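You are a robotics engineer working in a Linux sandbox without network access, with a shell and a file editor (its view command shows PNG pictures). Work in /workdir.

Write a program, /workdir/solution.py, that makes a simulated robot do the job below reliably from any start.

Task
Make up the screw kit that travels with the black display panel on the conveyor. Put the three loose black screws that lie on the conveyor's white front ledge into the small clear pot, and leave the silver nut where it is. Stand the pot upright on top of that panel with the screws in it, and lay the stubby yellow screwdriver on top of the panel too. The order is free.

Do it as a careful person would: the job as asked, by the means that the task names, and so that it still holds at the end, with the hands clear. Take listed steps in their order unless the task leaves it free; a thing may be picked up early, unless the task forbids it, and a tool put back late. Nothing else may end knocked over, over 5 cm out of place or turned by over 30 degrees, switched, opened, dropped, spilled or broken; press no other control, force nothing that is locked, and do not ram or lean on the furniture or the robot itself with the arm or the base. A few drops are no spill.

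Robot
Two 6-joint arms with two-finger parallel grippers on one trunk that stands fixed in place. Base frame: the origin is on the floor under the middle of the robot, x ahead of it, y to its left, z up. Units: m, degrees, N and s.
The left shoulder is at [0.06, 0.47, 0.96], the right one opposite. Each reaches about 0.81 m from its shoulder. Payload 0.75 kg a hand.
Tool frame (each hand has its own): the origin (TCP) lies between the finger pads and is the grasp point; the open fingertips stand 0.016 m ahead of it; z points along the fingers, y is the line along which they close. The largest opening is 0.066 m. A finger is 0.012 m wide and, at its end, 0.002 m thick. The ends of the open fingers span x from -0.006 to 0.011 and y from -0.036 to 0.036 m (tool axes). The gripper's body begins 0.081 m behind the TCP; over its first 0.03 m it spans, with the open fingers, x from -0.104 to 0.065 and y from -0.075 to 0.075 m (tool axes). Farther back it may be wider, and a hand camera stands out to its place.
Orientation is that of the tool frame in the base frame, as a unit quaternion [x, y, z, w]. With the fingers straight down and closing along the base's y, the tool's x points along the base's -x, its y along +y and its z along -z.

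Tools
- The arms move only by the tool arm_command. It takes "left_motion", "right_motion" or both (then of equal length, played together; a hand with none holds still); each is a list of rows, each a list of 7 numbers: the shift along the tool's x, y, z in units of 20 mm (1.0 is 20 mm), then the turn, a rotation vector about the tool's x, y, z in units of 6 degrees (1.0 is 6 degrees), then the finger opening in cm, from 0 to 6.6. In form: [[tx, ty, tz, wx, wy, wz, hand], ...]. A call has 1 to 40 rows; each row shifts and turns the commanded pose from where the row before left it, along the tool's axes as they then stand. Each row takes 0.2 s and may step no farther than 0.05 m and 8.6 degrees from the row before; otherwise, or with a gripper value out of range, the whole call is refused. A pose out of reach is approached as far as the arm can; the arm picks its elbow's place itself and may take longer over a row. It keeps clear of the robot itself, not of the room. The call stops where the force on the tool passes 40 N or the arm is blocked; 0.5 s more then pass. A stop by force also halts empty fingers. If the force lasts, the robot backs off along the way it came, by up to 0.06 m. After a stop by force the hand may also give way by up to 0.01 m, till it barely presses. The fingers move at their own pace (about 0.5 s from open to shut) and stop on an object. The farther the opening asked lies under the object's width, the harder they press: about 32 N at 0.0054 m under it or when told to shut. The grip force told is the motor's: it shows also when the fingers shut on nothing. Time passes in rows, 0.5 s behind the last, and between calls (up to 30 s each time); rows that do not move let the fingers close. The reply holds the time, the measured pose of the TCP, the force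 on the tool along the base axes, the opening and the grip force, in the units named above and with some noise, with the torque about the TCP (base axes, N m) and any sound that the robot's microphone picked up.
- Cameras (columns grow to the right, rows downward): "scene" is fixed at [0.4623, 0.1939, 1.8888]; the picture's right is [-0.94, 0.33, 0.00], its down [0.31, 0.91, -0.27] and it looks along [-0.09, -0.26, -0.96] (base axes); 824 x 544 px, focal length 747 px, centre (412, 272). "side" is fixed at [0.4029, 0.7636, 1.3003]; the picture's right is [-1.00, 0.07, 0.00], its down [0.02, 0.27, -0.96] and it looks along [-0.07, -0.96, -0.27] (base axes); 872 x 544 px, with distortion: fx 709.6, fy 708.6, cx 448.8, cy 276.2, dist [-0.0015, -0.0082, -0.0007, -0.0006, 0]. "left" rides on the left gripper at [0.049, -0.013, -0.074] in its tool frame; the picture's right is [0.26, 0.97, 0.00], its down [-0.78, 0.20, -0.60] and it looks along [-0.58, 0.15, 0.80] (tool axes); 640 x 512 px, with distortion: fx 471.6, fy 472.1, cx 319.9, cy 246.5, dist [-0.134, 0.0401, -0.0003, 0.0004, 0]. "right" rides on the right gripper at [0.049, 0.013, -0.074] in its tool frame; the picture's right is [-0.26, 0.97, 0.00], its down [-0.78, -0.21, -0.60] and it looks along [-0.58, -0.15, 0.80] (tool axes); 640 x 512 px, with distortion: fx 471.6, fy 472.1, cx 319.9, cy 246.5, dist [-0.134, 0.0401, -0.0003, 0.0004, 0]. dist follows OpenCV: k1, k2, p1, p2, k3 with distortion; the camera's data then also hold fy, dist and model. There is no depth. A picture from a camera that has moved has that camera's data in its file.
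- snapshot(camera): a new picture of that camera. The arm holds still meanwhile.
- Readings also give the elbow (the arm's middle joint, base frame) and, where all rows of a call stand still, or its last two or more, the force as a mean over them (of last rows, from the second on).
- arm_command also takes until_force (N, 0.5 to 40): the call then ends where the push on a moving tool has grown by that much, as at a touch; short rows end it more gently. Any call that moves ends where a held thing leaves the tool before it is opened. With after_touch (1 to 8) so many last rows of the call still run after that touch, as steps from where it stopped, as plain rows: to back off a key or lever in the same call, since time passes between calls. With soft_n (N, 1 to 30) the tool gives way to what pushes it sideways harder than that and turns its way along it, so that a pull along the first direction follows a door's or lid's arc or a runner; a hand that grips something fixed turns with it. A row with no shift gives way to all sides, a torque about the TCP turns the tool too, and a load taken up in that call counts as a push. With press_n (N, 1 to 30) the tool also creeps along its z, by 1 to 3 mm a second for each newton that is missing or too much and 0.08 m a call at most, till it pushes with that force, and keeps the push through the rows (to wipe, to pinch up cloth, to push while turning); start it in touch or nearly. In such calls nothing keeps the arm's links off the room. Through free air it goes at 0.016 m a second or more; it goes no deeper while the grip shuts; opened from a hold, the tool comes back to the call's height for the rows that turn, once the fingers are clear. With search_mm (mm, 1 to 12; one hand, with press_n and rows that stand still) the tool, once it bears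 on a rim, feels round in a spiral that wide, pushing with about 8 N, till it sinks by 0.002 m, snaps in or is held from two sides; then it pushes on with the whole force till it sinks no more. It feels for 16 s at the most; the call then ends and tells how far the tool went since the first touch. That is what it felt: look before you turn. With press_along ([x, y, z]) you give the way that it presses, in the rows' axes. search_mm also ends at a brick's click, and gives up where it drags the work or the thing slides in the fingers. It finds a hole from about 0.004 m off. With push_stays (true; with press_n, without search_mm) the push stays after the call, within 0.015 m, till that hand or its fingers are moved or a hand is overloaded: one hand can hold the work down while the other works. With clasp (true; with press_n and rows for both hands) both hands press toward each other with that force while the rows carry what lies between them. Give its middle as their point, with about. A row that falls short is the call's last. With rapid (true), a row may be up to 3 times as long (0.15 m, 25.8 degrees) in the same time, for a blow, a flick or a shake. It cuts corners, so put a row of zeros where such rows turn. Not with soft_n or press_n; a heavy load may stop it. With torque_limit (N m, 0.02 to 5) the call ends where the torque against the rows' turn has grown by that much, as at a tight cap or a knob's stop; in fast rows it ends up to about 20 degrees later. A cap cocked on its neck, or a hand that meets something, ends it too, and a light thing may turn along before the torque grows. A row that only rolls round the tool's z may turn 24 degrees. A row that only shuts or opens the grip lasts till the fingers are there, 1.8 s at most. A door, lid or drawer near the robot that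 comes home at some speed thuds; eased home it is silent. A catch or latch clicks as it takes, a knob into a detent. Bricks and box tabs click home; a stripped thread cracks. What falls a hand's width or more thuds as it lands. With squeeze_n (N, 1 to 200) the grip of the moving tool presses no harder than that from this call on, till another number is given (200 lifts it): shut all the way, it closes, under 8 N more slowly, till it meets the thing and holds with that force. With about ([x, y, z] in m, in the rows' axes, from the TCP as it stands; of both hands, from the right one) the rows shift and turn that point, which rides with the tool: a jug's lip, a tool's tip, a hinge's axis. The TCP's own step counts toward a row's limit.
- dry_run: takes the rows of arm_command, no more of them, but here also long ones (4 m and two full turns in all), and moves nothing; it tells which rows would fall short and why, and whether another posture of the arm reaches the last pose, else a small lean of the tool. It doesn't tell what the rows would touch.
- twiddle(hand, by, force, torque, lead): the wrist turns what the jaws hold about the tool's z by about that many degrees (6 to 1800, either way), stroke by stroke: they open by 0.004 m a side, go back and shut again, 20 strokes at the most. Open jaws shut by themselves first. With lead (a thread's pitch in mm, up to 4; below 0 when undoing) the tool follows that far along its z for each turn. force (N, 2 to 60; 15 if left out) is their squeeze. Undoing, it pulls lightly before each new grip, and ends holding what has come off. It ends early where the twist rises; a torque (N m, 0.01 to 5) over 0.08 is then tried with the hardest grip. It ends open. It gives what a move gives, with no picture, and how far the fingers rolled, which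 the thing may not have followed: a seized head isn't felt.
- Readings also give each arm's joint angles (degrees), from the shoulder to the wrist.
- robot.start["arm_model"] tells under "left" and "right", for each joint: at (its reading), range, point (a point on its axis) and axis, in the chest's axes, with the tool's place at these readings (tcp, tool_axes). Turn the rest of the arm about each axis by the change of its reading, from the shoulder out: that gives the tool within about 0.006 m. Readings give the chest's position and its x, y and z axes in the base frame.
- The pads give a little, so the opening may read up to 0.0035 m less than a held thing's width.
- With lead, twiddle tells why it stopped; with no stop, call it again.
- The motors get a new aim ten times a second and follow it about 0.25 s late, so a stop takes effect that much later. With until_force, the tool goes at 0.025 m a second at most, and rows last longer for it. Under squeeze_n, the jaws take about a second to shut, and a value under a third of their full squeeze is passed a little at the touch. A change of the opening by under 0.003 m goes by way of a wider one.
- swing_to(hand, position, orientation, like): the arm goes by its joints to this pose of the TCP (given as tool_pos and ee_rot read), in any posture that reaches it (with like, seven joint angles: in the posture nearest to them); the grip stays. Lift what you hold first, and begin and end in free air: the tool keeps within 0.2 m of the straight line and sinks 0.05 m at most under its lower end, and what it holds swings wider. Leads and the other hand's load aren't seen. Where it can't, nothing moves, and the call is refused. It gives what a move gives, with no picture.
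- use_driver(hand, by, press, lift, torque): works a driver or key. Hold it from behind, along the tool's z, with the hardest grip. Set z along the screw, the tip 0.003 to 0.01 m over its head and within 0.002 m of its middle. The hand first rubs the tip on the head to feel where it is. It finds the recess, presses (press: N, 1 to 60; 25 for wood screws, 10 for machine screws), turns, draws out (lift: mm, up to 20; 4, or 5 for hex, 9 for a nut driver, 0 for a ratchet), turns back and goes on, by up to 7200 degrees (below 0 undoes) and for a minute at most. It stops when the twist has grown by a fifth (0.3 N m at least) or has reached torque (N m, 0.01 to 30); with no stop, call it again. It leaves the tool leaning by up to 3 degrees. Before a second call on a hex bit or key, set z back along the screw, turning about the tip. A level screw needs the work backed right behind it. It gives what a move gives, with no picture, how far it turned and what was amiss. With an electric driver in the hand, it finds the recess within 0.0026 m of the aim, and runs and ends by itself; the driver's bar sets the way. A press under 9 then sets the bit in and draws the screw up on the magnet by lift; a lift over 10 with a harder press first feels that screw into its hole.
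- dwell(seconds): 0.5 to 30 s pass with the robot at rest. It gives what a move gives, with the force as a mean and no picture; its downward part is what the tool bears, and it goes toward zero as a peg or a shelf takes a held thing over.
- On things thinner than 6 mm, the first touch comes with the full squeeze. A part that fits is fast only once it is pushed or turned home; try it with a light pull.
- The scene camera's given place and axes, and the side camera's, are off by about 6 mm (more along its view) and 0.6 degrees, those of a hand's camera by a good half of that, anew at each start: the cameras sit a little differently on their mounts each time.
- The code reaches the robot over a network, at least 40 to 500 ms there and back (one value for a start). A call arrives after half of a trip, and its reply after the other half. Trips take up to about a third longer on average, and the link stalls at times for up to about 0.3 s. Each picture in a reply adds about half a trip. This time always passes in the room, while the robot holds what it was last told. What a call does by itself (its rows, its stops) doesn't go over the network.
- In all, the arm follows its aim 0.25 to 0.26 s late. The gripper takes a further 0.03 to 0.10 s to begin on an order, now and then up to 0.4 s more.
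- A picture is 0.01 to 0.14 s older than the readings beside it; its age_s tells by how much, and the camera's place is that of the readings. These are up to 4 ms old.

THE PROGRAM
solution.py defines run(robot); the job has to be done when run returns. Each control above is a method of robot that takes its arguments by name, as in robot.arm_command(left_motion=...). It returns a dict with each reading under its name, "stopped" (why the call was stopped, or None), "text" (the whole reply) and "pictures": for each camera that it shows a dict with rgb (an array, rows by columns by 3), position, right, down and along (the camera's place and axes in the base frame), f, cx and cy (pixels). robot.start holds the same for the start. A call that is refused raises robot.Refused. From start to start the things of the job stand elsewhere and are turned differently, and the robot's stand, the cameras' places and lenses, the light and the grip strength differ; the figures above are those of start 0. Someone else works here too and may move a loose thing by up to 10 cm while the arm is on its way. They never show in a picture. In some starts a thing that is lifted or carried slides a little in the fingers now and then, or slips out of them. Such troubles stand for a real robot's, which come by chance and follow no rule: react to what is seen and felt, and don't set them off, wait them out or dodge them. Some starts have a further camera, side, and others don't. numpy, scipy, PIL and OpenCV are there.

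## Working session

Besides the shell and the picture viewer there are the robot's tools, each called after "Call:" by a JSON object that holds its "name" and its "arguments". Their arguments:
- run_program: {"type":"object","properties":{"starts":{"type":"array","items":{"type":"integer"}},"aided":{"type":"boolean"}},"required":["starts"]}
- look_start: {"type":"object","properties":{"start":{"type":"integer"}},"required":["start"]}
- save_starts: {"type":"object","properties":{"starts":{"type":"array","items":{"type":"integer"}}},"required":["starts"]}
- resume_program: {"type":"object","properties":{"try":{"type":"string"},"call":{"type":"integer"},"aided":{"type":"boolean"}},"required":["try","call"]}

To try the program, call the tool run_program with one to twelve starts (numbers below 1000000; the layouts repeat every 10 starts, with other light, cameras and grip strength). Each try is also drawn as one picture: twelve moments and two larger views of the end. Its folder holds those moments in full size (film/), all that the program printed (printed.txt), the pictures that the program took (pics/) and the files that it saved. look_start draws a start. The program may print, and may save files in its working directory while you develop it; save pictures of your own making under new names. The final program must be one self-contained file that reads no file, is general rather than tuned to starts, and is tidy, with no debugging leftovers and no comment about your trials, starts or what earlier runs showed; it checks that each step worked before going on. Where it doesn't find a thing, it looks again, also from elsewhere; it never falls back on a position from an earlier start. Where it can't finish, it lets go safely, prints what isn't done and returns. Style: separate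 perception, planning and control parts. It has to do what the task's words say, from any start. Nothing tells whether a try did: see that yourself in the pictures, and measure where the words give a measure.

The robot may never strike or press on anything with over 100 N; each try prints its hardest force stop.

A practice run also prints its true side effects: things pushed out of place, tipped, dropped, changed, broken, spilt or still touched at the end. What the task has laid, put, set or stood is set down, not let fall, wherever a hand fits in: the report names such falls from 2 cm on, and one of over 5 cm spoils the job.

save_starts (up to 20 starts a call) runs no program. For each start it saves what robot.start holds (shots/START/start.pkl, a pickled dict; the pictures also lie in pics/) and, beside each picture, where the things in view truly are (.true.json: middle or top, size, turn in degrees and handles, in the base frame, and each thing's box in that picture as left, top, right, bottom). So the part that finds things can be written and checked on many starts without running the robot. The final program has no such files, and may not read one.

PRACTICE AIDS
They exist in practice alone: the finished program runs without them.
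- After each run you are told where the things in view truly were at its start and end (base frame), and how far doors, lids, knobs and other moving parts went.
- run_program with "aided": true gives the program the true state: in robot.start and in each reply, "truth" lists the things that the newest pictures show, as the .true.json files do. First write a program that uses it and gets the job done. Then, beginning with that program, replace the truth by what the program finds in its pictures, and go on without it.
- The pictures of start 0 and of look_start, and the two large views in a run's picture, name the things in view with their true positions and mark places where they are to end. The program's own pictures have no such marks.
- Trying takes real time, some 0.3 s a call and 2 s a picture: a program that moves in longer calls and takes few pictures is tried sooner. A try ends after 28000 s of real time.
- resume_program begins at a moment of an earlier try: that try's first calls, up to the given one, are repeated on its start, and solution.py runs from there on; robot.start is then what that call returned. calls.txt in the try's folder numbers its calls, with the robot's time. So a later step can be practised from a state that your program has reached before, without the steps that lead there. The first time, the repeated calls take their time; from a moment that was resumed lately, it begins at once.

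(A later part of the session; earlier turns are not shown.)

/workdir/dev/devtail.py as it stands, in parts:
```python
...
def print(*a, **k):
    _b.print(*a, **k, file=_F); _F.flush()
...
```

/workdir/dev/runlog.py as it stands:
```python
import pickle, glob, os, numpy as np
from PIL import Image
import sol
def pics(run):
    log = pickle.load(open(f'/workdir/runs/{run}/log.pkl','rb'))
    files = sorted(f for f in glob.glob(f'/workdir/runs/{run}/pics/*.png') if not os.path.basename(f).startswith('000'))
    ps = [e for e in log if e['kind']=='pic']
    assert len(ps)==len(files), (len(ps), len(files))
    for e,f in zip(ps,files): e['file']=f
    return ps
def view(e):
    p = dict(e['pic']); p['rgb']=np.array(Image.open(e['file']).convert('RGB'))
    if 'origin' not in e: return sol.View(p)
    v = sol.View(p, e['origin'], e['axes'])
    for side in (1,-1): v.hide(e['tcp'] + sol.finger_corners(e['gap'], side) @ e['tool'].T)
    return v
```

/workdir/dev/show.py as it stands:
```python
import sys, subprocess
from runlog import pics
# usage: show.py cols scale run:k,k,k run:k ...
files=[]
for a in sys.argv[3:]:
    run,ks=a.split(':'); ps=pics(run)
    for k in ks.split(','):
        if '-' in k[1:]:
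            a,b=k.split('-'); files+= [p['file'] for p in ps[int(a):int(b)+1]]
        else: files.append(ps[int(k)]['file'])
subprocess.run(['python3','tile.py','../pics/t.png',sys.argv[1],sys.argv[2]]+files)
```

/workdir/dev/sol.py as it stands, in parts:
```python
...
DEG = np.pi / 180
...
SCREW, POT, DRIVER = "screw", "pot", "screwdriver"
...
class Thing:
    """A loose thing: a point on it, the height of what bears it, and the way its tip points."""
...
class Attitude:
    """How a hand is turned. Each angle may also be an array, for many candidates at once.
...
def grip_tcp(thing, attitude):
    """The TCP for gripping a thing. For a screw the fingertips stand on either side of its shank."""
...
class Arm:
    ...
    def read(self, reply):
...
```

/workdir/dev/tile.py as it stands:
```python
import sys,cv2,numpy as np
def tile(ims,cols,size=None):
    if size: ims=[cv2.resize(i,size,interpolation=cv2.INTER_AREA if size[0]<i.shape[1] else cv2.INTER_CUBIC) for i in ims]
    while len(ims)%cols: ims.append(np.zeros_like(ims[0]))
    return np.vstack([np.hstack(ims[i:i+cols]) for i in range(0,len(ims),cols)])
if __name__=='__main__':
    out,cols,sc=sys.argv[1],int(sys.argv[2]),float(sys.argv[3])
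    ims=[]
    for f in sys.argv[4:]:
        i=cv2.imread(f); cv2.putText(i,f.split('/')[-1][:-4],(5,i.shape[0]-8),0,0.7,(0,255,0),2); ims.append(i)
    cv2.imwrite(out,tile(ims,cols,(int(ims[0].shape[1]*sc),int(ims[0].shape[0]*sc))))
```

Call:
{"name": "run_program", "arguments": {"starts": [30,32,34,35,36,38,41,47], "aided": true}}

```text
start 30: the program ran to its end; ended at 331 s after 232 calls; force stops 0; side effects: none; picture: runs/010_start30/film.png
truly, at the start (base frame, m): black screw middle [0.373, -0.178, 0.903], turned -90.0 degrees; small pot middle [0.349, -0.094, 0.915], turned -158.0 degrees; black screw middle [0.373, -0.042, 0.903], turned -90.0 degrees; black screw middle [0.353, 0.032, 0.903], turned -90.0 degrees; display panel middle [0.562, -0.031, 1.011], turned -90.0 degrees; stubby screwdriver middle [0.357, 0.163, 0.916], turned -148.0 degrees; front panel screw middle [0.492, -0.076, 1.022], turned to 1440.0 degrees (shut 0.0, open 1440.0); conveyor roller middle [0.441, 0.46, 0.881], turned to 0.0 degrees (shut 0.0, open 360.0); conveyor roller middle [0.441, 0.511, 0.881], turned to 0.0 degrees (shut 0.0, open 360.0); conveyor roller middle [0.441, 0.41, 0.881], turned to 0.0 degrees (shut 0.0, open 360.0); conveyor roller middle [0.441, 0.562, 0.881], turned to 0.0 degrees (shut 0.0, open 360.0); conveyor roller middle [0.441, 0.359, 0.881], turned to 0.0 degrees (shut 0.0, open 360.0); steel nut middle [0.363, 0.27, 0.903], turned -90.0 degrees; conveyor roller middle [0.441, -0.149, 0.881], turned to 0.0 degrees (shut 0.0, open 360.0); conveyor roller middle [0.441, -0.098, 0.881], turned to 0.0 degrees (shut 0.0, open 360.0); conveyor roller middle [0.441, 0.613, 0.881], turned to 0.0 degrees (shut 0.0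, open 360.0)
truly, at the end (base frame, m): black screw middle [0.498, 0.037, 1.027], turned 1.0 degrees; small pot middle [0.494, 0.036, 1.035], turned -151.0 degrees; black screw middle [0.492, 0.038, 1.031], turned -98.0 degrees; black screw middle [0.497, 0.034, 1.032], turned 102.0 degrees; display panel middle [0.562, -0.031, 1.011], turned -90.0 degrees; stubby screwdriver middle [0.531, 0.1, 1.036], turned 169.0 degrees; conveyor roller middle [0.441, -0.454, 0.881], turned to 0.0 degrees (shut 0.0, open 360.0); conveyor roller middle [0.441, -0.505, 0.881], turned to 0.0 degrees (shut 0.0, open 360.0); conveyor roller middle [0.441, -0.403, 0.881], turned to 0.0 degrees (shut 0.0, open 360.0); conveyor roller middle [0.441, 0.511, 0.881], turned to 0.0 degrees (shut 0.0, open 360.0); conveyor roller middle [0.441, -0.556, 0.881], turned to -0.0 degrees (shut 0.0, open 360.0); conveyor roller middle [0.441, 0.562, 0.881], turned to 0.0 degrees (shut 0.0, open 360.0); conveyor roller middle [0.441, -0.352, 0.881], turned to 0.0 degrees (shut 0.0, open 360.0); steel nut middle [0.363, 0.27, 0.903], turned -90.0 degrees; conveyor roller middle [0.441, -0.606, 0.881], turned to -0.0 degrees (shut 0.0, open 360.0); conveyor roller middle [0.441, 0.613, 0.881], turned to 0.0 degrees (shut 0.0, open 360.0)
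truly, parts that move: front panel screw turns from 0 (shut) to 1440 (open) degrees: 1440 at the start, 1440 to 1440 on the way, 1440 at the end; conveyor roller turns from 0 (shut) to 360 (open) degrees: 0 at the start, 0 to 0 on the way, 0 at the end; conveyor roller turns from 0 (shut) to 360 (open) degrees: 0 at the start, 0 to 0 on the way, 0 at the end; conveyor roller turns from 0 (shut) to 360 (open) degrees: 0 at the start, 0 to 0 on the way, 0 at the end; conveyor roller turns from 0 (shut) to 360 (open) degrees: 0 at the start, 0 to 0 on the way, 0 at the end; conveyor roller turns from 0 (shut) to 360 (open) degrees: 0 at the start, 0 to 0 on the way, 0 at the end; conveyor roller turns from 0 (shut) to 360 (open) degrees: 0 at the start, 0 to 0 on the way, 0 at the end; conveyor roller turns from 0 (shut) to 360 (open) degrees: 0 at the start, 0 to 0 on the way, 0 at the end
Setback: the screw is not held: the gap is 0 mm
Done: the pot with the screws and the screwdriver are on the panel

start 32: the program ran to its end; ended at 285 s after 181 calls; force stops 0; side effects: none; picture: runs/010_start32/film.png
truly, at the start (base frame, m): black screw middle [0.323, -0.078, 0.903], turned -90.0 degrees; small pot middle [0.332, -0.027, 0.915], turned -175.0 degrees; black screw middle [0.323, 0.058, 0.903], turned -90.0 degrees; black screw middle [0.303, 0.132, 0.903], turned -90.0 degrees; display panel middle [0.512, 0.069, 1.011], turned -90.0 degrees; stubby screwdriver middle [0.306, 0.263, 0.916], turned -148.0 degrees; front panel screw middle [0.442, 0.024, 1.022], turned to 1440.0 degrees (shut 0.0, open 1440.0); conveyor roller middle [0.391, -0.456, 0.881], turned to -0.0 degrees (shut 0.0, open 360.0); conveyor roller middle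 [0.391, -0.506, 0.881], turned to -0.0 degrees (shut 0.0, open 360.0); conveyor roller middle [0.391, -0.405, 0.881], turned to 0.0 degrees (shut 0.0, open 360.0); conveyor roller middle [0.391, -0.557, 0.881], turned to -0.0 degrees (shut 0.0, open 360.0); conveyor roller middle [0.391, 0.205, 0.881], turned to 0.0 degrees (shut 0.0, open 360.0); steel nut middle [0.313, 0.37, 0.903], turned -90.0 degrees; conveyor roller middle [0.391, 0.256, 0.881], turned to 0.0 degrees (shut 0.0, open 360.0); conveyor roller middle [0.391, -0.354, 0.881], turned to 0.0 degrees (shut 0.0, open 360.0); conveyor roller middle [0.391, 0.154, 0.881], turned to 0.0 degrees (shut 0.0, open 360.0)
truly, at the end (base frame, m): black screw middle [0.48, 0.126, 1.027], turned -78.0 degrees; small pot middle [0.479, 0.121, 1.035], turned -153.0 degrees; black screw middle [0.479, 0.121, 1.032], turned -39.0 degrees; black screw middle [0.48, 0.118, 1.027], turned -59.0 degrees; display panel middle [0.512, 0.069, 1.011], turned -90.0 degrees; stubby screwdriver middle [0.497, 0.204, 1.036], turned -179.0 degrees; steel nut middle [0.313, 0.37, 0.903], turned -90.0 degrees; conveyor roller middle [0.391, -0.456, 0.881], turned to -0.0 degrees (shut 0.0, open 360.0); conveyor roller middle [0.391, -0.506, 0.881], turned to -0.0 degrees (shut 0.0, open 360.0); conveyor roller middle [0.391, 0.459, 0.881], turned to 0.0 degrees (shut 0.0, open 360.0); conveyor roller middle [0.391, 0.51, 0.881], turned to 0.0 degrees (shut 0.0, open 360.0); conveyor roller middle [0.391, 0.408, 0.881], turned to 0.0 degrees (shut 0.0, open 360.0); conveyor roller middle [0.391, -0.405, 0.881], turned to 0.0 degrees (shut 0.0, open 360.0); conveyor roller middle [0.391, -0.557, 0.881], turned to -0.0 degrees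 (shut 0.0, open 360.0); conveyor roller middle [0.391, 0.56, 0.881], turned to 0.0 degrees (shut 0.0, open 360.0); conveyor roller middle [0.391, 0.357, 0.881], turned to 0.0 degrees (shut 0.0, open 360.0)
truly, parts that move: front panel screw turns from 0 (shut) to 1440 (open) degrees: 1440 at the start, 1440 to 1440 on the way, 1440 at the end; conveyor roller turns from 0 (shut) to 360 (open) degrees: -0 at the start, -0 to -0 on the way, -0 at the end; conveyor roller turns from 0 (shut) to 360 (open) degrees: -0 at the start, -0 to -0 on the way, -0 at the end; conveyor roller turns from 0 (shut) to 360 (open) degrees: 0 at the start, 0 to 0 on the way, 0 at the end; conveyor roller turns from 0 (shut) to 360 (open) degrees: -0 at the start, -0 to -0 on the way, -0 at the end; conveyor roller turns from 0 (shut) to 360 (open) degrees: 0 at the start, -0.1 to 0 on the way, -0.1 at the end; conveyor roller turns from 0 (shut) to 360 (open) degrees: 0 at the start, 0 to 0 on the way, 0 at the end; conveyor roller turns from 0 (shut) to 360 (open) degrees: 0 at the start, 0 to 0 on the way, 0 at the end
Done: the pot with the screws and the screwdriver are on the panel

start 34: the program ran to its end; ended at 365 s after 245 calls; force stops 0; side effects: none; picture: runs/010_start34/film.png
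truly, at the start (base frame, m): black screw middle [0.323, -0.128, 0.903], turned -90.0 degrees; small pot middle [0.329, -0.034, 0.915], turned -95.0 degrees; black screw middle [0.323, 0.008, 0.903], turned -90.0 degrees; black screw middle [0.303, 0.082, 0.903], turned -90.0 degrees; display panel middle [0.512, 0.019, 1.011], turned -90.0 degrees; stubby screwdriver middle [0.305, 0.159, 0.916], turned 145.0 degrees; front panel screw middle [0.442, -0.026, 1.022], turned to 1440.0 degrees (shut 0.0, open 1440.0); conveyor roller middle [0.391, 0.104, 0.881], turned to 0.0 degrees (shut 0.0, open 360.0); conveyor roller middle [0.391, 0.053, 0.881], turned to 0.0 degrees (shut 0.0, open 360.0); conveyor roller middle [0.391, 0.155, 0.881], turned to 0.0 degrees (shut 0.0, open 360.0); conveyor roller middle [0.391, -0.099, 0.881], turned to 0.0 degrees (shut 0.0, open 360.0); conveyor roller middle [0.391, -0.15, 0.881], turned to 0.0 degrees (shut 0.0, open 360.0); conveyor roller middle [0.391, -0.048, 0.881], turned to 0.0 degrees (shut 0.0, open 360.0); conveyor roller middle [0.391, 0.002, 0.881], turned to 0.0 degrees (shut 0.0, open 360.0); conveyor roller middle [0.391, 0.206, 0.881], turned to 0.0 degrees (shut 0.0, open 360.0); conveyor roller middle [0.391, -0.201, 0.881], turned to 0.0 degrees (shut 0.0, open 360.0)
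truly, at the end (base frame, m): black screw middle [0.455, 0.104, 1.027], turned -169.0 degrees; small pot middle [0.458, 0.103, 1.035], turned -86.0 degrees; black screw middle [0.455, 0.102, 1.032], turned -121.0 degrees; black screw middle [0.462, 0.107, 1.028], turned -107.0 degrees; display panel middle [0.512, 0.019, 1.011], turned -90.0 degrees; stubby screwdriver middle [0.492, 0.156, 1.036], turned 164.0 degrees; steel nut middle [0.313, 0.32, 0.903], turned -90.0 degrees; conveyor roller middle [0.391, -0.455, 0.881], turned to 0.0 degrees (shut 0.0, open 360.0); conveyor roller middle [0.391, -0.506, 0.881], turned to -0.0 degrees (shut 0.0, open 360.0); conveyor roller middle [0.391, -0.404, 0.881], turned to 0.0 degrees (shut 0.0, open 360.0); conveyor roller middle [0.391, -0.556, 0.881], turned to -0.0 degrees (shut 0.0, open 360.0); conveyor roller middle [0.391, -0.353, 0.881], turned to 0.0 degrees (shut 0.0, open 360.0); conveyor roller middle [0.391, 0.358, 0.881], turned to 0.0 degrees (shut 0.0, open 360.0); conveyor roller middle [0.391, -0.607, 0.881], turned to -0.0 degrees (shut 0.0, open 360.0); conveyor roller middle [0.391, -0.302, 0.881], turned to 0.0 degrees (shut 0.0, open 360.0); conveyor roller middle [0.391, 0.307, 0.881], turned to 0.0 degrees (shut 0.0, open 360.0)
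truly, parts that move: front panel screw turns from 0 (shut) to 1440 (open) degrees: 1440 at the start, 1440 to 1440 on the way, 1440 at the end; conveyor roller turns from 0 (shut) to 360 (open) degrees: 0 at the start, 0 to 0 on the way, -0 at the end; conveyor roller turns from 0 (shut) to 360 (open) degrees: 0 at the start, 0 to 0 on the way, -0 at the end; conveyor roller turns from 0 (shut) to 360 (open) degrees: 0 at the start, 0 to 0 on the way, -0 at the end; conveyor roller turns from 0 (shut) to 360 (open) degrees: 0 at the start, 0 to 0 on the way, -0 at the end; conveyor roller turns from 0 (shut) to 360 (open) degrees: 0 at the start, 0 to 0 on the way, -0 at the end; conveyor roller turns from 0 (shut) to 360 (open) degrees: 0 at the start, 0 to 0 on the way, -0 at the end; conveyor roller turns from 0 (shut) to 360 (open) degrees: 0 at the start, 0 to 0 on the way, -0 at the end
Setback: the screwdriver is not seen where it was
Done: the pot with the screws and the screwdriver are on the panel

start 35: the program ran to its end; ended at 305 s after 205 calls; force stops 0; side effects: none; picture: runs/010_start35/film.png
truly, at the start (base frame, m): black screw middle [0.373, -0.078, 0.903], turned -90.0 degrees; small pot middle [0.363, 0.006, 0.915], turned 40.0 degrees; black screw middle [0.373, 0.058, 0.903], turned -90.0 degrees; black screw middle [0.353, 0.132, 0.903], turned -90.0 degrees; display panel middle [0.562, 0.069, 1.011], turned -90.0 degrees; stubby screwdriver middle [0.339, 0.258, 0.916], turned -151.0 degrees; front panel screw middle [0.492, 0.024, 1.022], turned to 1440.0 degrees (shut 0.0, open 1440.0); conveyor roller middle [0.441, -0.456, 0.881], turned to -0.0 degrees (shut 0.0, open 360.0); conveyor roller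 middle [0.441, -0.506, 0.881], turned to -0.0 degrees (shut 0.0, open 360.0); conveyor roller middle [0.441, -0.405, 0.881], turned to 0.0 degrees (shut 0.0, open 360.0); conveyor roller middle [0.441, -0.557, 0.881], turned to -0.0 degrees (shut 0.0, open 360.0); conveyor roller middle [0.441, 0.205, 0.881], turned to 0.0 degrees (shut 0.0, open 360.0); conveyor roller middle [0.441, 0.154, 0.881], turned to 0.0 degrees (shut 0.0, open 360.0); conveyor roller middle [0.441, -0.354, 0.881], turned to 0.0 degrees (shut 0.0, open 360.0); conveyor roller middle [0.441, 0.256, 0.881], turned to 0.0 degrees (shut 0.0, open 360.0); steel nut middle [0.363, 0.37, 0.903], turned -90.0 degrees
truly, at the end (base frame, m): black screw middle [0.539, 0.156, 1.033], turned -10.0 degrees; small pot middle [0.538, 0.156, 1.035], turned 67.0 degrees; black screw middle [0.538, 0.162, 1.028], turned 73.0 degrees; black screw middle [0.543, 0.157, 1.03], turned 164.0 degrees; display panel middle [0.562, 0.071, 1.011], turned -90.0 degrees; stubby screwdriver middle [0.554, 0.236, 1.036], turned -168.0 degrees; steel nut middle [0.363, 0.37, 0.903], turned -90.0 degrees; conveyor roller middle [0.441, -0.456, 0.881], turned to -0.0 degrees (shut 0.0, open 360.0); conveyor roller middle [0.441, 0.459, 0.881], turned to 0.0 degrees (shut 0.0, open 360.0); conveyor roller middle [0.441, -0.506, 0.881], turned to -0.0 degrees (shut 0.0, open 360.0); conveyor roller middle [0.441, 0.408, 0.881], turned to 0.0 degrees (shut 0.0, open 360.0); conveyor roller middle [0.441, -0.405, 0.881], turned to 0.0 degrees (shut 0.0, open 360.0); conveyor roller middle [0.441, -0.557, 0.881], turned to -0.0 degrees (shut 0.0, open 360.0); conveyor roller middle [0.441, 0.357, 0.881], turned to 0.0 degrees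 (shut 0.0, open 360.0); conveyor roller middle [0.441, -0.354, 0.881], turned to 0.0 degrees (shut 0.0, open 360.0); conveyor roller middle [0.441, -0.608, 0.881], turned to -0.0 degrees (shut 0.0, open 360.0)
truly, parts that move: front panel screw turns from 0 (shut) to 1440 (open) degrees: 1440 at the start, 1440 to 1440 on the way, 1440 at the end; conveyor roller turns from 0 (shut) to 360 (open) degrees: -0 at the start, -0 to -0 on the way, -0 at the end; conveyor roller turns from 0 (shut) to 360 (open) degrees: -0 at the start, -0 to -0 on the way, -0 at the end; conveyor roller turns from 0 (shut) to 360 (open) degrees: 0 at the start, 0 to 0 on the way, 0 at the end; conveyor roller turns from 0 (shut) to 360 (open) degrees: -0 at the start, -0 to -0 on the way, -0 at the end; conveyor roller turns from 0 (shut) to 360 (open) degrees: 0 at the start, -5.1 to 0 on the way, -5.1 at the end; conveyor roller turns from 0 (shut) to 360 (open) degrees: 0 at the start, -5.1 to 0 on the way, -5 at the end; conveyor roller turns from 0 (shut) to 360 (open) degrees: 0 at the start, 0 to 0 on the way, 0 at the end
Done: the pot with the screws and the screwdriver are on the panel

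start 36: the program ran to its end; ended at 389 s after 203 calls; force stops 0; side effects: none; picture: runs/010_start36/film.png
truly, at the start (base frame, m): black screw middle [0.373, -0.178, 0.903], turned -90.0 degrees; small pot middle [0.374, -0.108, 0.915], turned -23.0 degrees; black screw middle [0.373, -0.042, 0.903], turned -90.0 degrees; black screw middle [0.353, 0.032, 0.903], turned -90.0 degrees; display panel middle [0.562, -0.031, 1.011], turned -90.0 degrees; stubby screwdriver middle [0.354, 0.101, 0.916], turned 138.0 degrees; front panel screw middle [0.492, -0.076, 1.022], turned to 1440.0 degrees (shut 0.0, open 1440.0); conveyor roller middle [0.441, 0.46, 0.881], turned to 0.0 degrees (shut 0.0, open 360.0); conveyor roller middle [0.441, 0.511, 0.881], turned to 0.0 degrees (shut 0.0, open 360.0); conveyor roller middle [0.441, 0.41, 0.881], turned to 0.0 degrees (shut 0.0, open 360.0); conveyor roller middle [0.441, -0.2, 0.881], turned to 0.0 degrees (shut 0.0, open 360.0); conveyor roller middle [0.441, -0.149, 0.881], turned to 0.0 degrees (shut 0.0, open 360.0); conveyor roller middle [0.441, -0.251, 0.881], turned to 0.0 degrees (shut 0.0, open 360.0); conveyor roller middle [0.441, 0.562, 0.881], turned to 0.0 degrees (shut 0.0, open 360.0); steel nut middle [0.363, 0.27, 0.903], turned -90.0 degrees; conveyor roller middle [0.441, -0.098, 0.881], turned to 0.0 degrees (shut 0.0, open 360.0)
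truly, at the end (base frame, m): black screw middle [0.499, -0.031, 1.027], turned -101.0 degrees; small pot middle [0.5, -0.028, 1.035], turned -30.0 degrees; black screw middle [0.499, -0.024, 1.03], turned 55.0 degrees; black screw middle [0.503, -0.029, 1.031], turned -93.0 degrees; display panel middle [0.562, -0.031, 1.011], turned -90.0 degrees; stubby screwdriver middle [0.534, 0.093, 1.036], turned 150.0 degrees; conveyor roller middle [0.441, -0.454, 0.881], turned to 0.0 degrees (shut 0.0, open 360.0); conveyor roller middle [0.441, 0.511, 0.881], turned to 0.0 degrees (shut 0.0, open 360.0); conveyor roller middle [0.441, -0.505, 0.881], turned to 0.0 degrees (shut 0.0, open 360.0); conveyor roller middle [0.441, -0.403, 0.881], turned to 0.0 degrees (shut 0.0, open 360.0); conveyor roller middle [0.441, 0.562, 0.881], turned to 0.0 degrees (shut 0.0, open 360.0); conveyor roller middle [0.441, -0.556, 0.881], turned to -0.0 degrees (shut 0.0, open 360.0); steel nut middle [0.363, 0.27, 0.903], turned -90.0 degrees; conveyor roller middle [0.441, -0.352, 0.881], turned to 0.0 degrees (shut 0.0, open 360.0); conveyor roller middle [0.441, 0.613, 0.881], turned to 0.0 degrees (shut 0.0, open 360.0); conveyor roller middle [0.441, -0.606, 0.881], turned to -0.0 degrees (shut 0.0, open 360.0)
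truly, parts that move: front panel screw turns from 0 (shut) to 1440 (open) degrees: 1440 at the start, 1440 to 1440 on the way, 1440 at the end; conveyor roller turns from 0 (shut) to 360 (open) degrees: 0 at the start, 0 to 0 on the way, 0 at the end; conveyor roller turns from 0 (shut) to 360 (open) degrees: 0 at the start, 0 to 0 on the way, 0 at the end; conveyor roller turns from 0 (shut) to 360 (open) degrees: 0 at the start, 0 to 0 on the way, 0 at the end; conveyor roller turns from 0 (shut) to 360 (open) degrees: 0 at the start, 0 to 3.9 on the way, 3.9 at the end; conveyor roller turns from 0 (shut) to 360 (open) degrees: 0 at the start, 0 to 3.9 on the way, 3.9 at the end; conveyor roller turns from 0 (shut) to 360 (open) degrees: 0 at the start, 0 to 0 on the way, 0 at the end; conveyor roller turns from 0 (shut) to 360 (open) degrees: 0 at the start, 0 to 0 on the way, 0 at the end
Done: the pot with the screws and the screwdriver are on the panel

start 38: the program ran to its end; ended at 302 s after 185 calls; force stops 0; side effects: none; picture: runs/010_start38/film.png
truly, at the start (base frame, m): black screw middle [0.323, -0.078, 0.903], turned -90.0 degrees; small pot middle [0.303, -0.029, 0.915], turned 135.0 degrees; black screw middle [0.323, 0.058, 0.903], turned -90.0 degrees; black screw middle [0.303, 0.132, 0.903], turned -90.0 degrees; display panel middle [0.512, 0.069, 1.011], turned -90.0 degrees; stubby screwdriver middle [0.294, 0.232, 0.916], turned 30.0 degrees; front panel screw middle [0.442, 0.024, 1.022], turned to 1440.0 degrees (shut 0.0, open 1440.0); conveyor roller middle [0.391, -0.1, 0.881], turned to 0.0 degrees (shut 0.0, open 360.0); conveyor roller middle [0.391, -0.049, 0.881], turned to 0.0 degrees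 (shut 0.0, open 360.0); conveyor roller middle [0.391, 0.154, 0.881], turned to 0.0 degrees (shut 0.0, open 360.0); conveyor roller middle [0.391, -0.151, 0.881], turned to 0.0 degrees (shut 0.0, open 360.0); conveyor roller middle [0.391, 0.103, 0.881], turned to 0.0 degrees (shut 0.0, open 360.0); conveyor roller middle [0.391, 0.205, 0.881], turned to 0.0 degrees (shut 0.0, open 360.0); conveyor roller middle [0.391, 0.052, 0.881], turned to 0.0 degrees (shut 0.0, open 360.0); conveyor roller middle [0.391, 0.002, 0.881], turned to 0.0 degrees (shut 0.0, open 360.0); conveyor roller middle [0.391, -0.202, 0.881], turned to 0.0 degrees (shut 0.0, open 360.0)
truly, at the end (base frame, m): black screw middle [0.497, 0.126, 1.027], turned -53.0 degrees; small pot middle [0.499, 0.122, 1.035], turned 150.0 degrees; black screw middle [0.488, 0.12, 1.043], turned -3.0 degrees; black screw middle [0.5, 0.121, 1.031], turned -155.0 degrees; display panel middle [0.512, 0.069, 1.011], turned -90.0 degrees; stubby screwdriver middle [0.528, 0.212, 1.036], turned -1.0 degrees; steel nut middle [0.313, 0.37, 0.903], turned -90.0 degrees; conveyor roller middle [0.391, -0.456, 0.881], turned to -0.0 degrees (shut 0.0, open 360.0); conveyor roller middle [0.391, -0.506, 0.881], turned to -0.0 degrees (shut 0.0, open 360.0); conveyor roller middle [0.391, -0.405, 0.881], turned to 0.0 degrees (shut 0.0, open 360.0); conveyor roller middle [0.391, -0.557, 0.881], turned to -0.0 degrees (shut 0.0, open 360.0); conveyor roller middle [0.391, -0.354, 0.881], turned to 0.0 degrees (shut 0.0, open 360.0); conveyor roller middle [0.391, 0.357, 0.881], turned to 0.0 degrees (shut 0.0, open 360.0); conveyor roller middle [0.391, -0.608, 0.881], turned to -0.0 degrees (shut 0.0, open 360.0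); conveyor roller middle [0.391, -0.303, 0.881], turned to 0.0 degrees (shut 0.0, open 360.0); conveyor roller middle [0.391, 0.306, 0.881], turned to 0.0 degrees (shut 0.0, open 360.0)
truly, parts that move: front panel screw turns from 0 (shut) to 1440 (open) degrees: 1440 at the start, 1440 to 1440 on the way, 1440 at the end; conveyor roller turns from 0 (shut) to 360 (open) degrees: 0 at the start, 0 to 0 on the way, -0 at the end; conveyor roller turns from 0 (shut) to 360 (open) degrees: 0 at the start, 0 to 0 on the way, -0 at the end; conveyor roller turns from 0 (shut) to 360 (open) degrees: 0 at the start, 0 to 0 on the way, -0 at the end; conveyor roller turns from 0 (shut) to 360 (open) degrees: 0 at the start, 0 to 0 on the way, 0 at the end; conveyor roller turns from 0 (shut) to 360 (open) degrees: 0 at the start, 0 to 0.4 on the way, 0 at the end; conveyor roller turns from 0 (shut) to 360 (open) degrees: 0 at the start, 0 to 0 on the way, 0 at the end; conveyor roller turns from 0 (shut) to 360 (open) degrees: 0 at the start, 0 to 0.4 on the way, 0 at the end
Done: the pot with the screws and the screwdriver are on the panel

start 41: the program ran to its end; ended at 268 s after 179 calls; force stops 0; side effects: none; picture: runs/010_start41/film.png
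truly, at the start (base frame, m): black screw middle [0.323, -0.128, 0.903], turned -90.0 degrees; small pot middle [0.321, -0.043, 0.915], turned -31.0 degrees; black screw middle [0.323, 0.008, 0.903], turned -90.0 degrees; black screw middle [0.303, 0.082, 0.903], turned -90.0 degrees; display panel middle [0.512, 0.019, 1.011], turned -90.0 degrees; stubby screwdriver middle [0.31, 0.206, 0.916], turned 14.0 degrees; front panel screw middle [0.442, -0.026, 1.022], turned to 1440.0 degrees (shut 0.0, open 1440.0); conveyor roller middle [0.391, 0.104, 0.881], turned to 0.0 degrees (shut 0.0, open 360.0); conveyor roller middle [0.391, 0.155, 0.881], turned to 0.0 degrees (shut 0.0, open 360.0); conveyor roller middle [0.391, -0.099, 0.881], turned to 0.0 degrees (shut 0.0, open 360.0); conveyor roller middle [0.391, 0.053, 0.881], turned to 0.0 degrees (shut 0.0, open 360.0); conveyor roller middle [0.391, -0.15, 0.881], turned to 0.0 degrees (shut 0.0, open 360.0); conveyor roller middle [0.391, -0.048, 0.881], turned to 0.0 degrees (shut 0.0, open 360.0); conveyor roller middle [0.391, 0.206, 0.881], turned to 0.0 degrees (shut 0.0, open 360.0); conveyor roller middle [0.391, -0.201, 0.881], turned to 0.0 degrees (shut 0.0, open 360.0); conveyor roller middle [0.391, 0.002, 0.881], turned to 0.0 degrees (shut 0.0, open 360.0)
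truly, at the end (base frame, m): black screw middle [0.488, 0.074, 1.027], turned -60.0 degrees; small pot middle [0.491, 0.073, 1.035], turned 1.0 degrees; black screw middle [0.496, 0.068, 1.033], turned -75.0 degrees; black screw middle [0.493, 0.072, 1.031], turned -133.0 degrees; display panel middle [0.512, 0.019, 1.011], turned -90.0 degrees; stubby screwdriver middle [0.521, 0.157, 1.036], turned 2.0 degrees; steel nut middle [0.313, 0.32, 0.903], turned -90.0 degrees; conveyor roller middle [0.391, -0.455, 0.881], turned to 0.0 degrees (shut 0.0, open 360.0); conveyor roller middle [0.391, 0.46, 0.881], turned to 0.0 degrees (shut 0.0, open 360.0); conveyor roller middle [0.391, -0.506, 0.881], turned to -0.0 degrees (shut 0.0, open 360.0); conveyor roller middle [0.391, 0.51, 0.881], turned to 0.0 degrees (shut 0.0, open 360.0); conveyor roller middle [0.391, -0.404, 0.881], turned to 0.0 degrees (shut 0.0, open 360.0); conveyor roller middle [0.391, 0.409, 0.881], turned to 0.0 degrees (shut 0.0, open 360.0); conveyor roller middle [0.391, 0.561, 0.881], turned to 0.0 degrees (shut 0.0, open 360.0); conveyor roller middle [0.391, -0.556, 0.881], turned to -0.0 degrees (shut 0.0, open 360.0); conveyor roller middle [0.391, -0.353, 0.881], turned to 0.0 degrees (shut 0.0, open 360.0)
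truly, parts that move: front panel screw turns from 0 (shut) to 1440 (open) degrees: 1440 at the start, 1440 to 1440 on the way, 1440 at the end; conveyor roller turns from 0 (shut) to 360 (open) degrees: 0 at the start, -0.7 to 0 on the way, -0.7 at the end; conveyor roller turns from 0 (shut) to 360 (open) degrees: 0 at the start, -0.7 to 0 on the way, -0.7 at the end; conveyor roller turns from 0 (shut) to 360 (open) degrees: 0 at the start, -0.7 to 0 on the way, -0.7 at the end; conveyor roller turns from 0 (shut) to 360 (open) degrees: 0 at the start, -0.7 to 0 on the way, -0.7 at the end; conveyor roller turns from 0 (shut) to 360 (open) degrees: 0 at the start, -0.7 to 0 on the way, -0.7 at the end; conveyor roller turns from 0 (shut) to 360 (open) degrees: 0 at the start, -0.7 to 0 on the way, -0.7 at the end; conveyor roller turns from 0 (shut) to 360 (open) degrees: 0 at the start, 0 to 0 on the way, 0 at the end
Setback: the screwdriver is not seen where it was
Done: the pot with the screws and the screwdriver are on the panel

start 47: the program ran to its end; ended at 277 s after 189 calls; force stops 0; side effects: none; picture: runs/010_start47/film.png
truly, at the start (base frame, m): black screw middle [0.323, -0.128, 0.903], turned -90.0 degrees; small pot middle [0.301, -0.051, 0.915], turned 133.0 degrees; black screw middle [0.323, 0.008, 0.903], turned -90.0 degrees; black screw middle [0.303, 0.082, 0.903], turned -90.0 degrees; display panel middle [0.512, 0.019, 1.011], turned -90.0 degrees; stubby screwdriver middle [0.295, 0.247, 0.916], turned 48.0 degrees; front panel screw middle [0.442, -0.026, 1.022], turned to 1440.0 degrees (shut 0.0, open 1440.0); conveyor roller middle [0.391, -0.455, 0.881], turned to 0.0 degrees (shut 0.0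, open 360.0); conveyor roller middle [0.391, -0.506, 0.881], turned to -0.0 degrees (shut 0.0, open 360.0); conveyor roller middle [0.391, -0.404, 0.881], turned to 0.0 degrees (shut 0.0, open 360.0); conveyor roller middle [0.391, -0.556, 0.881], turned to -0.0 degrees (shut 0.0, open 360.0); conveyor roller middle [0.391, -0.353, 0.881], turned to 0.0 degrees (shut 0.0, open 360.0); conveyor roller middle [0.391, 0.104, 0.881], turned to 0.0 degrees (shut 0.0, open 360.0); conveyor roller middle [0.391, 0.155, 0.881], turned to 0.0 degrees (shut 0.0, open 360.0); conveyor roller middle [0.391, 0.053, 0.881], turned to 0.0 degrees (shut 0.0, open 360.0); conveyor roller middle [0.391, -0.607, 0.881], turned to -0.0 degrees (shut 0.0, open 360.0)
truly, at the end (base frame, m): black screw middle [0.503, 0.077, 1.032], turned -26.0 degrees; small pot middle [0.505, 0.08, 1.035], turned 162.0 degrees; black screw middle [0.504, 0.079, 1.027], turned -65.0 degrees; black screw middle [0.51, 0.079, 1.031], turned -14.0 degrees; display panel middle [0.513, 0.011, 1.011], turned -90.0 degrees; stubby screwdriver middle [0.533, 0.164, 1.036], turned -6.0 degrees; steel nut middle [0.313, 0.32, 0.903], turned -90.0 degrees; conveyor roller middle [0.391, -0.455, 0.881], turned to 0.0 degrees (shut 0.0, open 360.0); conveyor roller middle [0.391, -0.506, 0.881], turned to -0.0 degrees (shut 0.0, open 360.0); conveyor roller middle [0.391, 0.409, 0.881], turned to 0.0 degrees (shut 0.0, open 360.0); conveyor roller middle [0.391, -0.404, 0.881], turned to 0.0 degrees (shut 0.0, open 360.0); conveyor roller middle [0.391, -0.556, 0.881], turned to -0.0 degrees (shut 0.0, open 360.0); conveyor roller middle [0.391, 0.358, 0.881], turned to 0.0 degrees (shut 0.0, open 360.0); conveyor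 roller middle [0.391, -0.353, 0.881], turned to 0.0 degrees (shut 0.0, open 360.0); conveyor roller middle [0.391, -0.607, 0.881], turned to -0.0 degrees (shut 0.0, open 360.0); conveyor roller middle [0.391, 0.307, 0.881], turned to 0.0 degrees (shut 0.0, open 360.0)
truly, parts that move: front panel screw turns from 0 (shut) to 1440 (open) degrees: 1440 at the start, 1440 to 1440 on the way, 1440 at the end; conveyor roller turns from 0 (shut) to 360 (open) degrees: 0 at the start, 0 to 0 on the way, 0 at the end; conveyor roller turns from 0 (shut) to 360 (open) degrees: -0 at the start, -0 to -0 on the way, -0 at the end; conveyor roller turns from 0 (shut) to 360 (open) degrees: 0 at the start, 0 to 0 on the way, 0 at the end; conveyor roller turns from 0 (shut) to 360 (open) degrees: -0 at the start, -0 to -0 on the way, -0 at the end; conveyor roller turns from 0 (shut) to 360 (open) degrees: 0 at the start, 0 to 0 on the way, 0 at the end; conveyor roller turns from 0 (shut) to 360 (open) degrees: 0 at the start, 0 to 24.3 on the way, 24.3 at the end; conveyor roller turns from 0 (shut) to 360 (open) degrees: 0 at the start, 0 to 24.3 on the way, 24.3 at the end
Done: the pot with the screws and the screwdriver are on the panel
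```

```bash
cd /workdir/runs; grep -n "count_screws" -B14 010_start38/trace.txt | cut -c1-200 | tail -34; grep -n -B22 -A6 "^Setback" 010_start30/trace.txt | cut -c1-200
```

```text
88-#  pic 16 right
89:> count_screws (job n=1 A=82) -> None 
--
128-~  l t=173.9 to [ 0.293  -0.0263  0.956 ] by [-1.8  1.   0.4] err [-0.5  0.2 -4.5] F [ 10.4 -21.8   3.4] gap 0.0035
129-~  l t=175.2 to [ 0.293  -0.0263  0.956 ] by [ 0.5 -0.2  4.5] err [-0.2 -0.5  1. ] F [-2.1  3.1 -8.1] gap 0.0035
130-#  pic 25 left
131-> see (left) -> pot[ 0.2969 -0.0277  0.93  ]@0/f0.9000 
132-~  l t=177.5 to [ 0.2934 -0.0254  0.9565] by [ 2.7  0.4 -1. ] err [ 0.6 -1.   2. ] F [-5.8  9.2 -0.7] gap 0.0035
133-#  pic 26 left
134-> see (left) -> pot[ 0.2965 -0.0277  0.9305]@0/f0.9000 
135-~  l t=180.3 to [ 0.293  -0.0254  0.937 ] by [  1.5   0.1 -22. ] err [0.9 1.1 0.4] F [ 0.4 -4.4  5.6] gap 0.0035
136-~    set_fingers tcp [ 0.2942 -0.0243  0.9365] F [ 1.8 -6.5  6.4] gap 0.0089
137-~    set_fingers tcp [ 0.2943 -0.0243  0.9363] F [ 3.2 -7.4  8.7] gap 0.0093
138-~  l t=184.9 to [ 0.2943 -0.0243  0.9763] by [ 0.  0. 40.] err [-1.1  1.8 -2.8] F [-0.4  1.1 -8.6] gap 0.0058
139-> choose_hand (.) -> (left, ([0.00 att[ 0. 27.  0.] [ 0.2872 -0.0277  0.9831]])) 
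140-~  l t=187.3 to [ 0.2872 -0.0277  0.9831] by [-6.  -5.2  9.6] err [-0.6 -1.1 -0. ] F [-5.1 22.8 -6.4] gap 0.066
141-#  pic 27 left
142:> count_screws (job n=2 A=165) -> None 
--
175-~  l t=224.1 to [0.3149 0.059  0.9642] by [ 0.8  0.8 12.4] err [-1.  -0.2  1.9] F [ 10.9 -18.1   2.8] gap 0.0035
176-~  l t=226.0 to [ 0.2685 -0.0202  0.9655] by [-45.4 -79.   -0.6] err [-0.9  0.3 -1.8] F [-6.5 19.6 -5. ] gap 0.0035
177-#  pic 34 left
178-> see (left) -> pot[ 0.2933 -0.0269  0.9288]@0/f0.9000 
179-~  l t=228.2 to [ 0.291  -0.0261  0.9553] by [25.7 -6.  -8.9] err [0.9 0.4 0. ] F [-10.7  21.   -5.8] gap 0.0035
180-#  pic 35 left
181-> see (left) -> pot[ 0.293  -0.026   0.9307]@0/f0.9000 
182-~  l t=231.0 to [ 0.2907 -0.0252  0.9371] by [  1.2   0.4 -18.6] err [ 0.8 -1.8  2.7] F [  3.9 -10.6  12. ] gap 0.0032
183-~    set_fingers tcp [ 0.2923 -0.0253  0.9342] F [  4.9 -12.5   8.7] gap 0.0081
184-~    set_fingers tcp [ 0.294  -0.025   0.9343] F [-1.   2.2  2.5] gap 0.0093
185-~  l t=236.5 to [ 0.294  -0.025   0.9743] by [ 0.  0. 40.] err [-0.7 -0.6 -0.7] F [-0.9  2.3 -8. ] gap 0.0044
186-> choose_hand (.) -> (left, ([0.00 att[ 0. 27.  0.] [ 0.2837 -0.026   0.9831]])) 
187-~  l t=238.5 to [ 0.2837 -0.026   0.9831] by [-9.6 -0.4  9.5] err [ 0.2 -0.1 -1.7] F [-5.1 21.3 -4.4] gap 0.0653
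188-#  pic 36 left
189:> count_screws (job n=3 A=234) -> None 
110-~  r t=155.5 to [0.3483 0.0306 0.9634] by [-1.1 -0.3  6. ] err [0.6 2.  4.6] F [-10.5 -22.4  -7.7] gap 0.04
111-~  r t=156.7 to [0.3483 0.0306 0.9634] by [-0.6 -2.  -4.6] err [-1.4  2.1 -3.8] F [ 6.1 13.2  5.4] gap 0.04
112-#  pic 20 right
113-> see (right) -> screw[0.3562 0.0298 0.9035]@165/f0.9000 
114-~    set_fingers tcp [0.3469 0.0326 0.9594] F [2.5 4.1 1.4] gap 0.02
115-~  r t=159.3 to [0.3469 0.03   0.9294] by [  0.   -2.6 -30. ] err [ 1.8 -0.8 -2. ] F [ 7.7 15.2  2.9] gap 0.02
116-~  r t=160.5 to [0.3469 0.03   0.9294] by [-1.8  0.8  2. ] err [ 0.7 -1.   0.1] F [ -5.2 -10.2  -5.1] gap 0.02
117-#  pic 21 right
118-> see (right) -> screw[0.3561 0.0292 0.9035]@166/f0.9000 
119-~  r t=161.8 to [0.3468 0.0294 0.9294] by [-2.   1.6 -0.5] err [ 1.  -0.5 -3.2] F [ -6.  -13.   -1.7] gap 0.02
120-~  r t=163.0 to [0.3468 0.0294 0.9294] by [-1.   0.5  3.2] err [ 0.9 -0.2 -4.6] F [ 9.5 17.7 -0.9] gap 0.02
121-~  r t=164.2 to [0.3468 0.0294 0.9294] by [-0.9  0.2  4.6] err [-2.8 -1.  -4. ] F [-0.5 -2.4 -7.9] gap 0.02
122-~  r t=165.4 to [0.3468 0.0294 0.9294] by [2.8 1.  4. ] err [-2.5 -0.5 -6.8] F [12.3 25.5  1.2] gap 0.02
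123-#  pic 22 right
124-> see (right) -> screw[0.3558 0.029  0.9035]@166/f0.9000 
125-~  r t=166.7 to [0.3466 0.0292 0.9214] by [ 1.   1.2 -1.3] err [0.9 1.2 5.8] F [-11.1 -21.1  -3.5] gap 0.02
126-~    touch_down tcp [0.348  0.0307 0.9273] F [-3.5 -4.4  3.1] gap 0.02
127-~    touch_down tcp [0.3485 0.0312 0.9273] F [0.2 1.  4.2] gap 0.02
128-~    touch_down tcp [0.3484 0.031  0.9271] F [-1.9 -3.9  0.7] gap 0.02
129-#  pic 23 right
130-> see (right) -> screw[0.358  0.0266 0.9132]@166/f0.9097 
131-~    set_fingers tcp [0.3481 0.0304 0.9267] F [-3.2 -6.4  0.1] gap 0.0
132:Setback: the screw is not held: the gap is 0 mm
133-~  r t=172.2 to [0.3481 0.0304 0.9767] by [ 0.  0. 50.] err [-0.9  1.9  4.4] F [-12.6 -22.1  -8.2] gap 0.0
134-~  r t=174.4 to [0.3301 0.0024 1.1   ] by [-17.1 -29.9 118.9] err [ 1.4 -1.1 -3.2] F [3.2 4.6 4.3] gap 0.0
135-~  r t=177.9 to [ 0.2602 -0.4699  1.1   ] by [ -71.3 -471.2    3.2] err [-13.8  -2.4   8.5] F [9.5 0.5 5.6] gap 0.0658
136-#  pic 24 scene
137-> map_scene () -> None (screwdriver[0.5582 0.0975 1.0375]@165/f1.0210, pot[ 0.3487 -0.0879  0.9352]@0/f0.9000, screw[0.3499 0.036  0.9035]@164/f0.9000, screw[ 0.368  -0.039   0.9035]@-10/f0.9000)
138-> choose_hand (.) -> (right, ([0.36 att[-10.  12.   0.] [ 0.3663 -0.0387  0.9162]], [0.05 att[345.   4.   0.] [ 0.3459 -0.0871  0.941 ]])) 
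```

```bash
cd /workdir/dev; grep -n "pic 4[0-9]" ../runs/010_start38/trace.txt; python3 show.py 3 0.8 010_start38:35,36,38,41,42,43
```

```text
203:#  pic 40 left
225:#  pic 41 left
228:#  pic 42 sceneTraceback (most recent call last):
  File "/workdir/dev/show.py", line 10, in <module>
    else: files.append(ps[int(k)]['file'])
                       ~~^^^^^^^^
IndexError: list index out of range
```

View /workdir/pics/t.png

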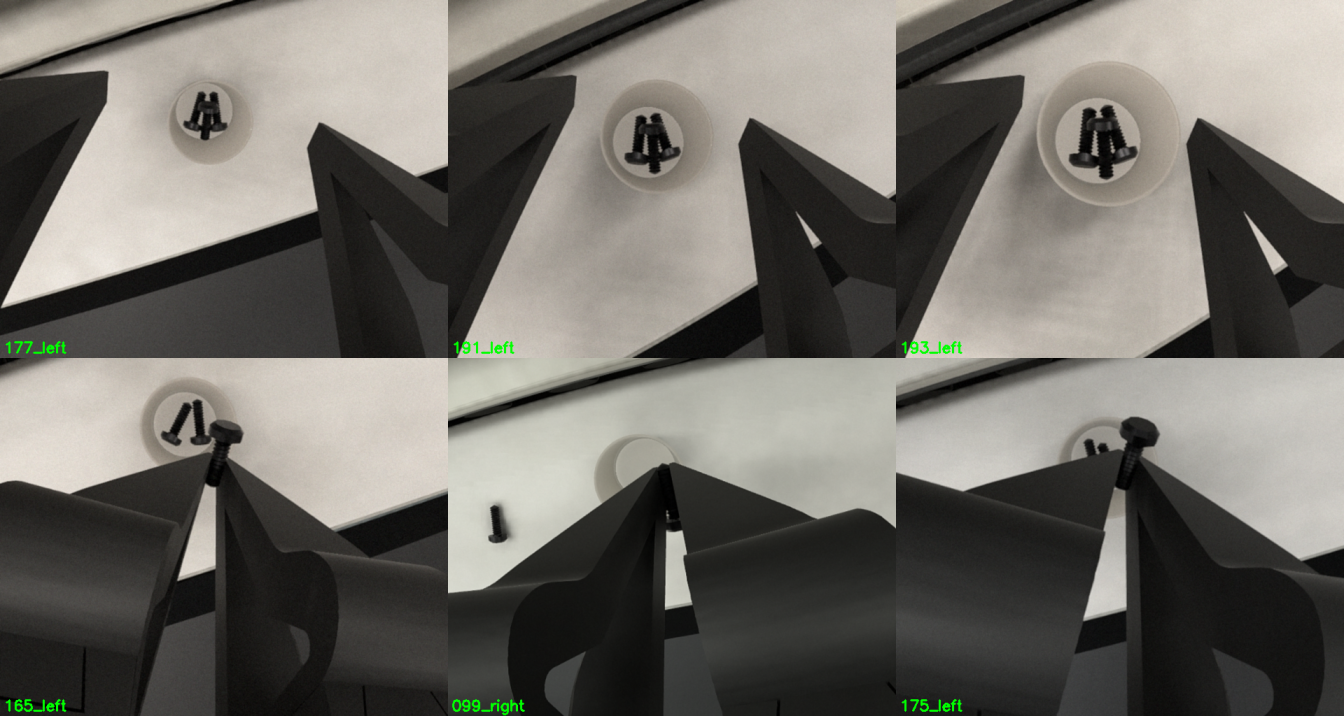

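```bash
cd /workdir/dev; python3 show.py 3 0.7 010_start38:34,35,36,38,40,41
```

```text
(no output)
```

View /workdir/pics/t.png

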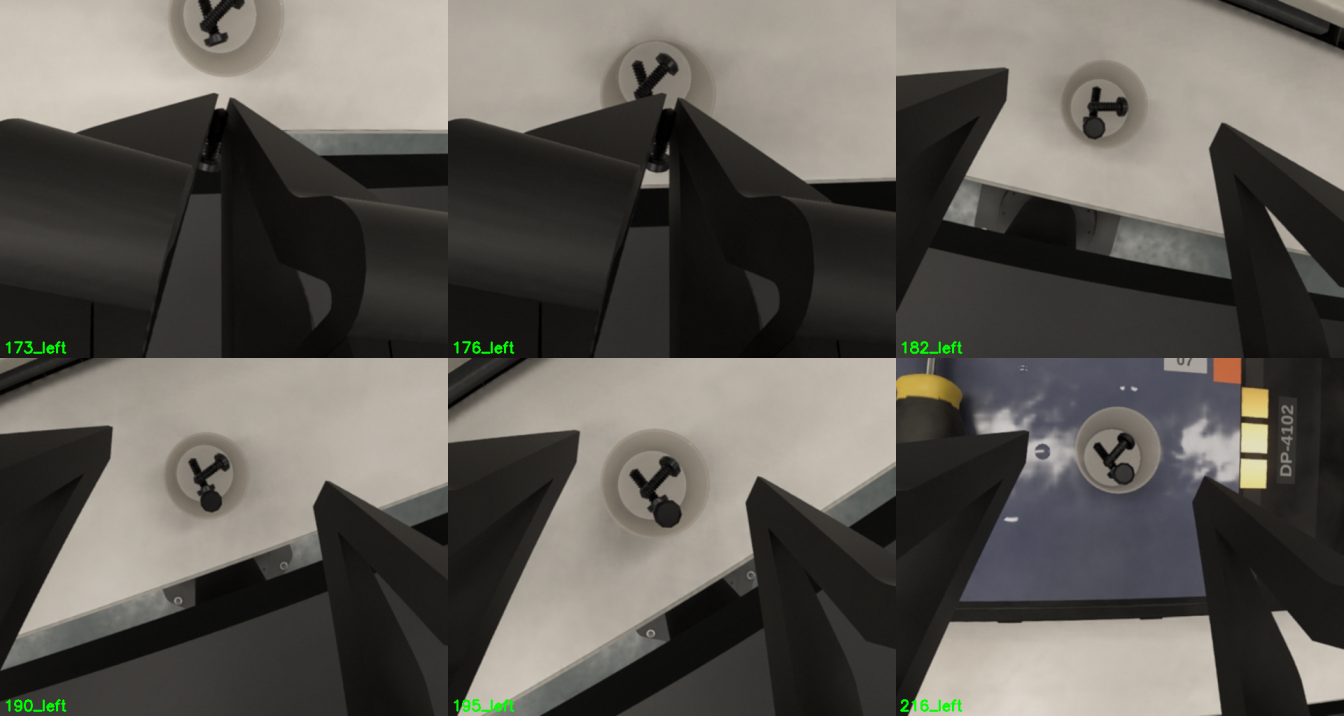

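```bash
cd /workdir/dev; cat > s1.py <<'E'
import sys,re,glob,numpy as np
from sol import *
rows=[]
for f in sorted(sum([glob.glob(f'/workdir/runs/{r}*/trace.txt') for r in sys.argv[1:]],[])):
    t=open(f).read()
    for l in t.split('\n'):
        if l.startswith('> take (screw[') and '-> (' in l:
            m=re.search(r'-> \((\w+), screw\[([^\]]*)\]@(-?\d+)/f([\d.]+), \[[\d.]+ att\[([^\]]*)\] \[([^\]]*)\]',l)
            v=lambda s: np.array(s.split(),float)
            s=Thing(SCREW,v(m[2]),float(m[4]),float(m[3])*DEG); a=Attitude(*(v(m[5])*DEG))
            rows.append([*((grip_tcp(s,a)-v(m[6]))@a.axes*1e3)[:2],(s.floor-0.9)*1e3])
    print(f.split('/')[-2], 'touch steps',t.count('touch_down'),'pics',t.count('#  pic'), re.findall(r'n=(\d+) A=(\d+)',t), 'maxF',max(np.linalg.norm(np.array(x.split(),float)) for x in re.findall(r'F \[([^\]]*)\]',t)).round())
rows=np.array(rows); print(len(rows),'along,across,floor mean',rows.mean(0).round(2),'sd',rows.std(0).round(2),'max',abs(rows).max(0).round(1))
E
python3 s1.py 009 010
```

```text
009_start21 touch steps 18 pics 49 [('1', '79'), ('2', '131'), ('3', '226')] maxF 30.0
009_start23 touch steps 19 pics 48 [('1', '86'), ('2', '158'), ('3', '219')] maxF 30.0
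009_start27 touch steps 23 pics 36 [('1', '85'), ('3', '283')] maxF 31.0
009_start29 touch steps 29 pics 52 [('1', '81'), ('2', '165'), ('3', '238')] maxF 34.0
010_start30 touch steps 37 pics 48 [('1', '90'), ('2', '172'), ('3', '243')] maxF 33.0
010_start32 touch steps 24 pics 41 [('1', '75'), ('2', '174'), ('3', '199')] maxF 31.0
010_start34 touch steps 38 pics 52 [('1', '96'), ('2', '183'), ('3', '280')] maxF 29.0
010_start35 touch steps 29 pics 46 [('1', '80'), ('2', '161'), ('3', '249')] maxF 30.0
010_start36 touch steps 32 pics 43 [('1', '84'), ('2', '150'), ('4', '272')] maxF 31.0
010_start38 touch steps 27 pics 43 [('1', '82'), ('2', '165'), ('3', '234')] maxF 29.0
010_start41 touch steps 23 pics 43 [('1', '74'), ('2', '153'), ('3', '185')] maxF 29.0
010_start47 touch steps 27 pics 41 [('1', '85'), ('2', '173'), ('3', '232')] maxF 28.0
36 along,across,floor mean [-0.57 -0.11 -0.26] sd [1.   1.33 1.47] max [2.4 3.4 3.9]
```

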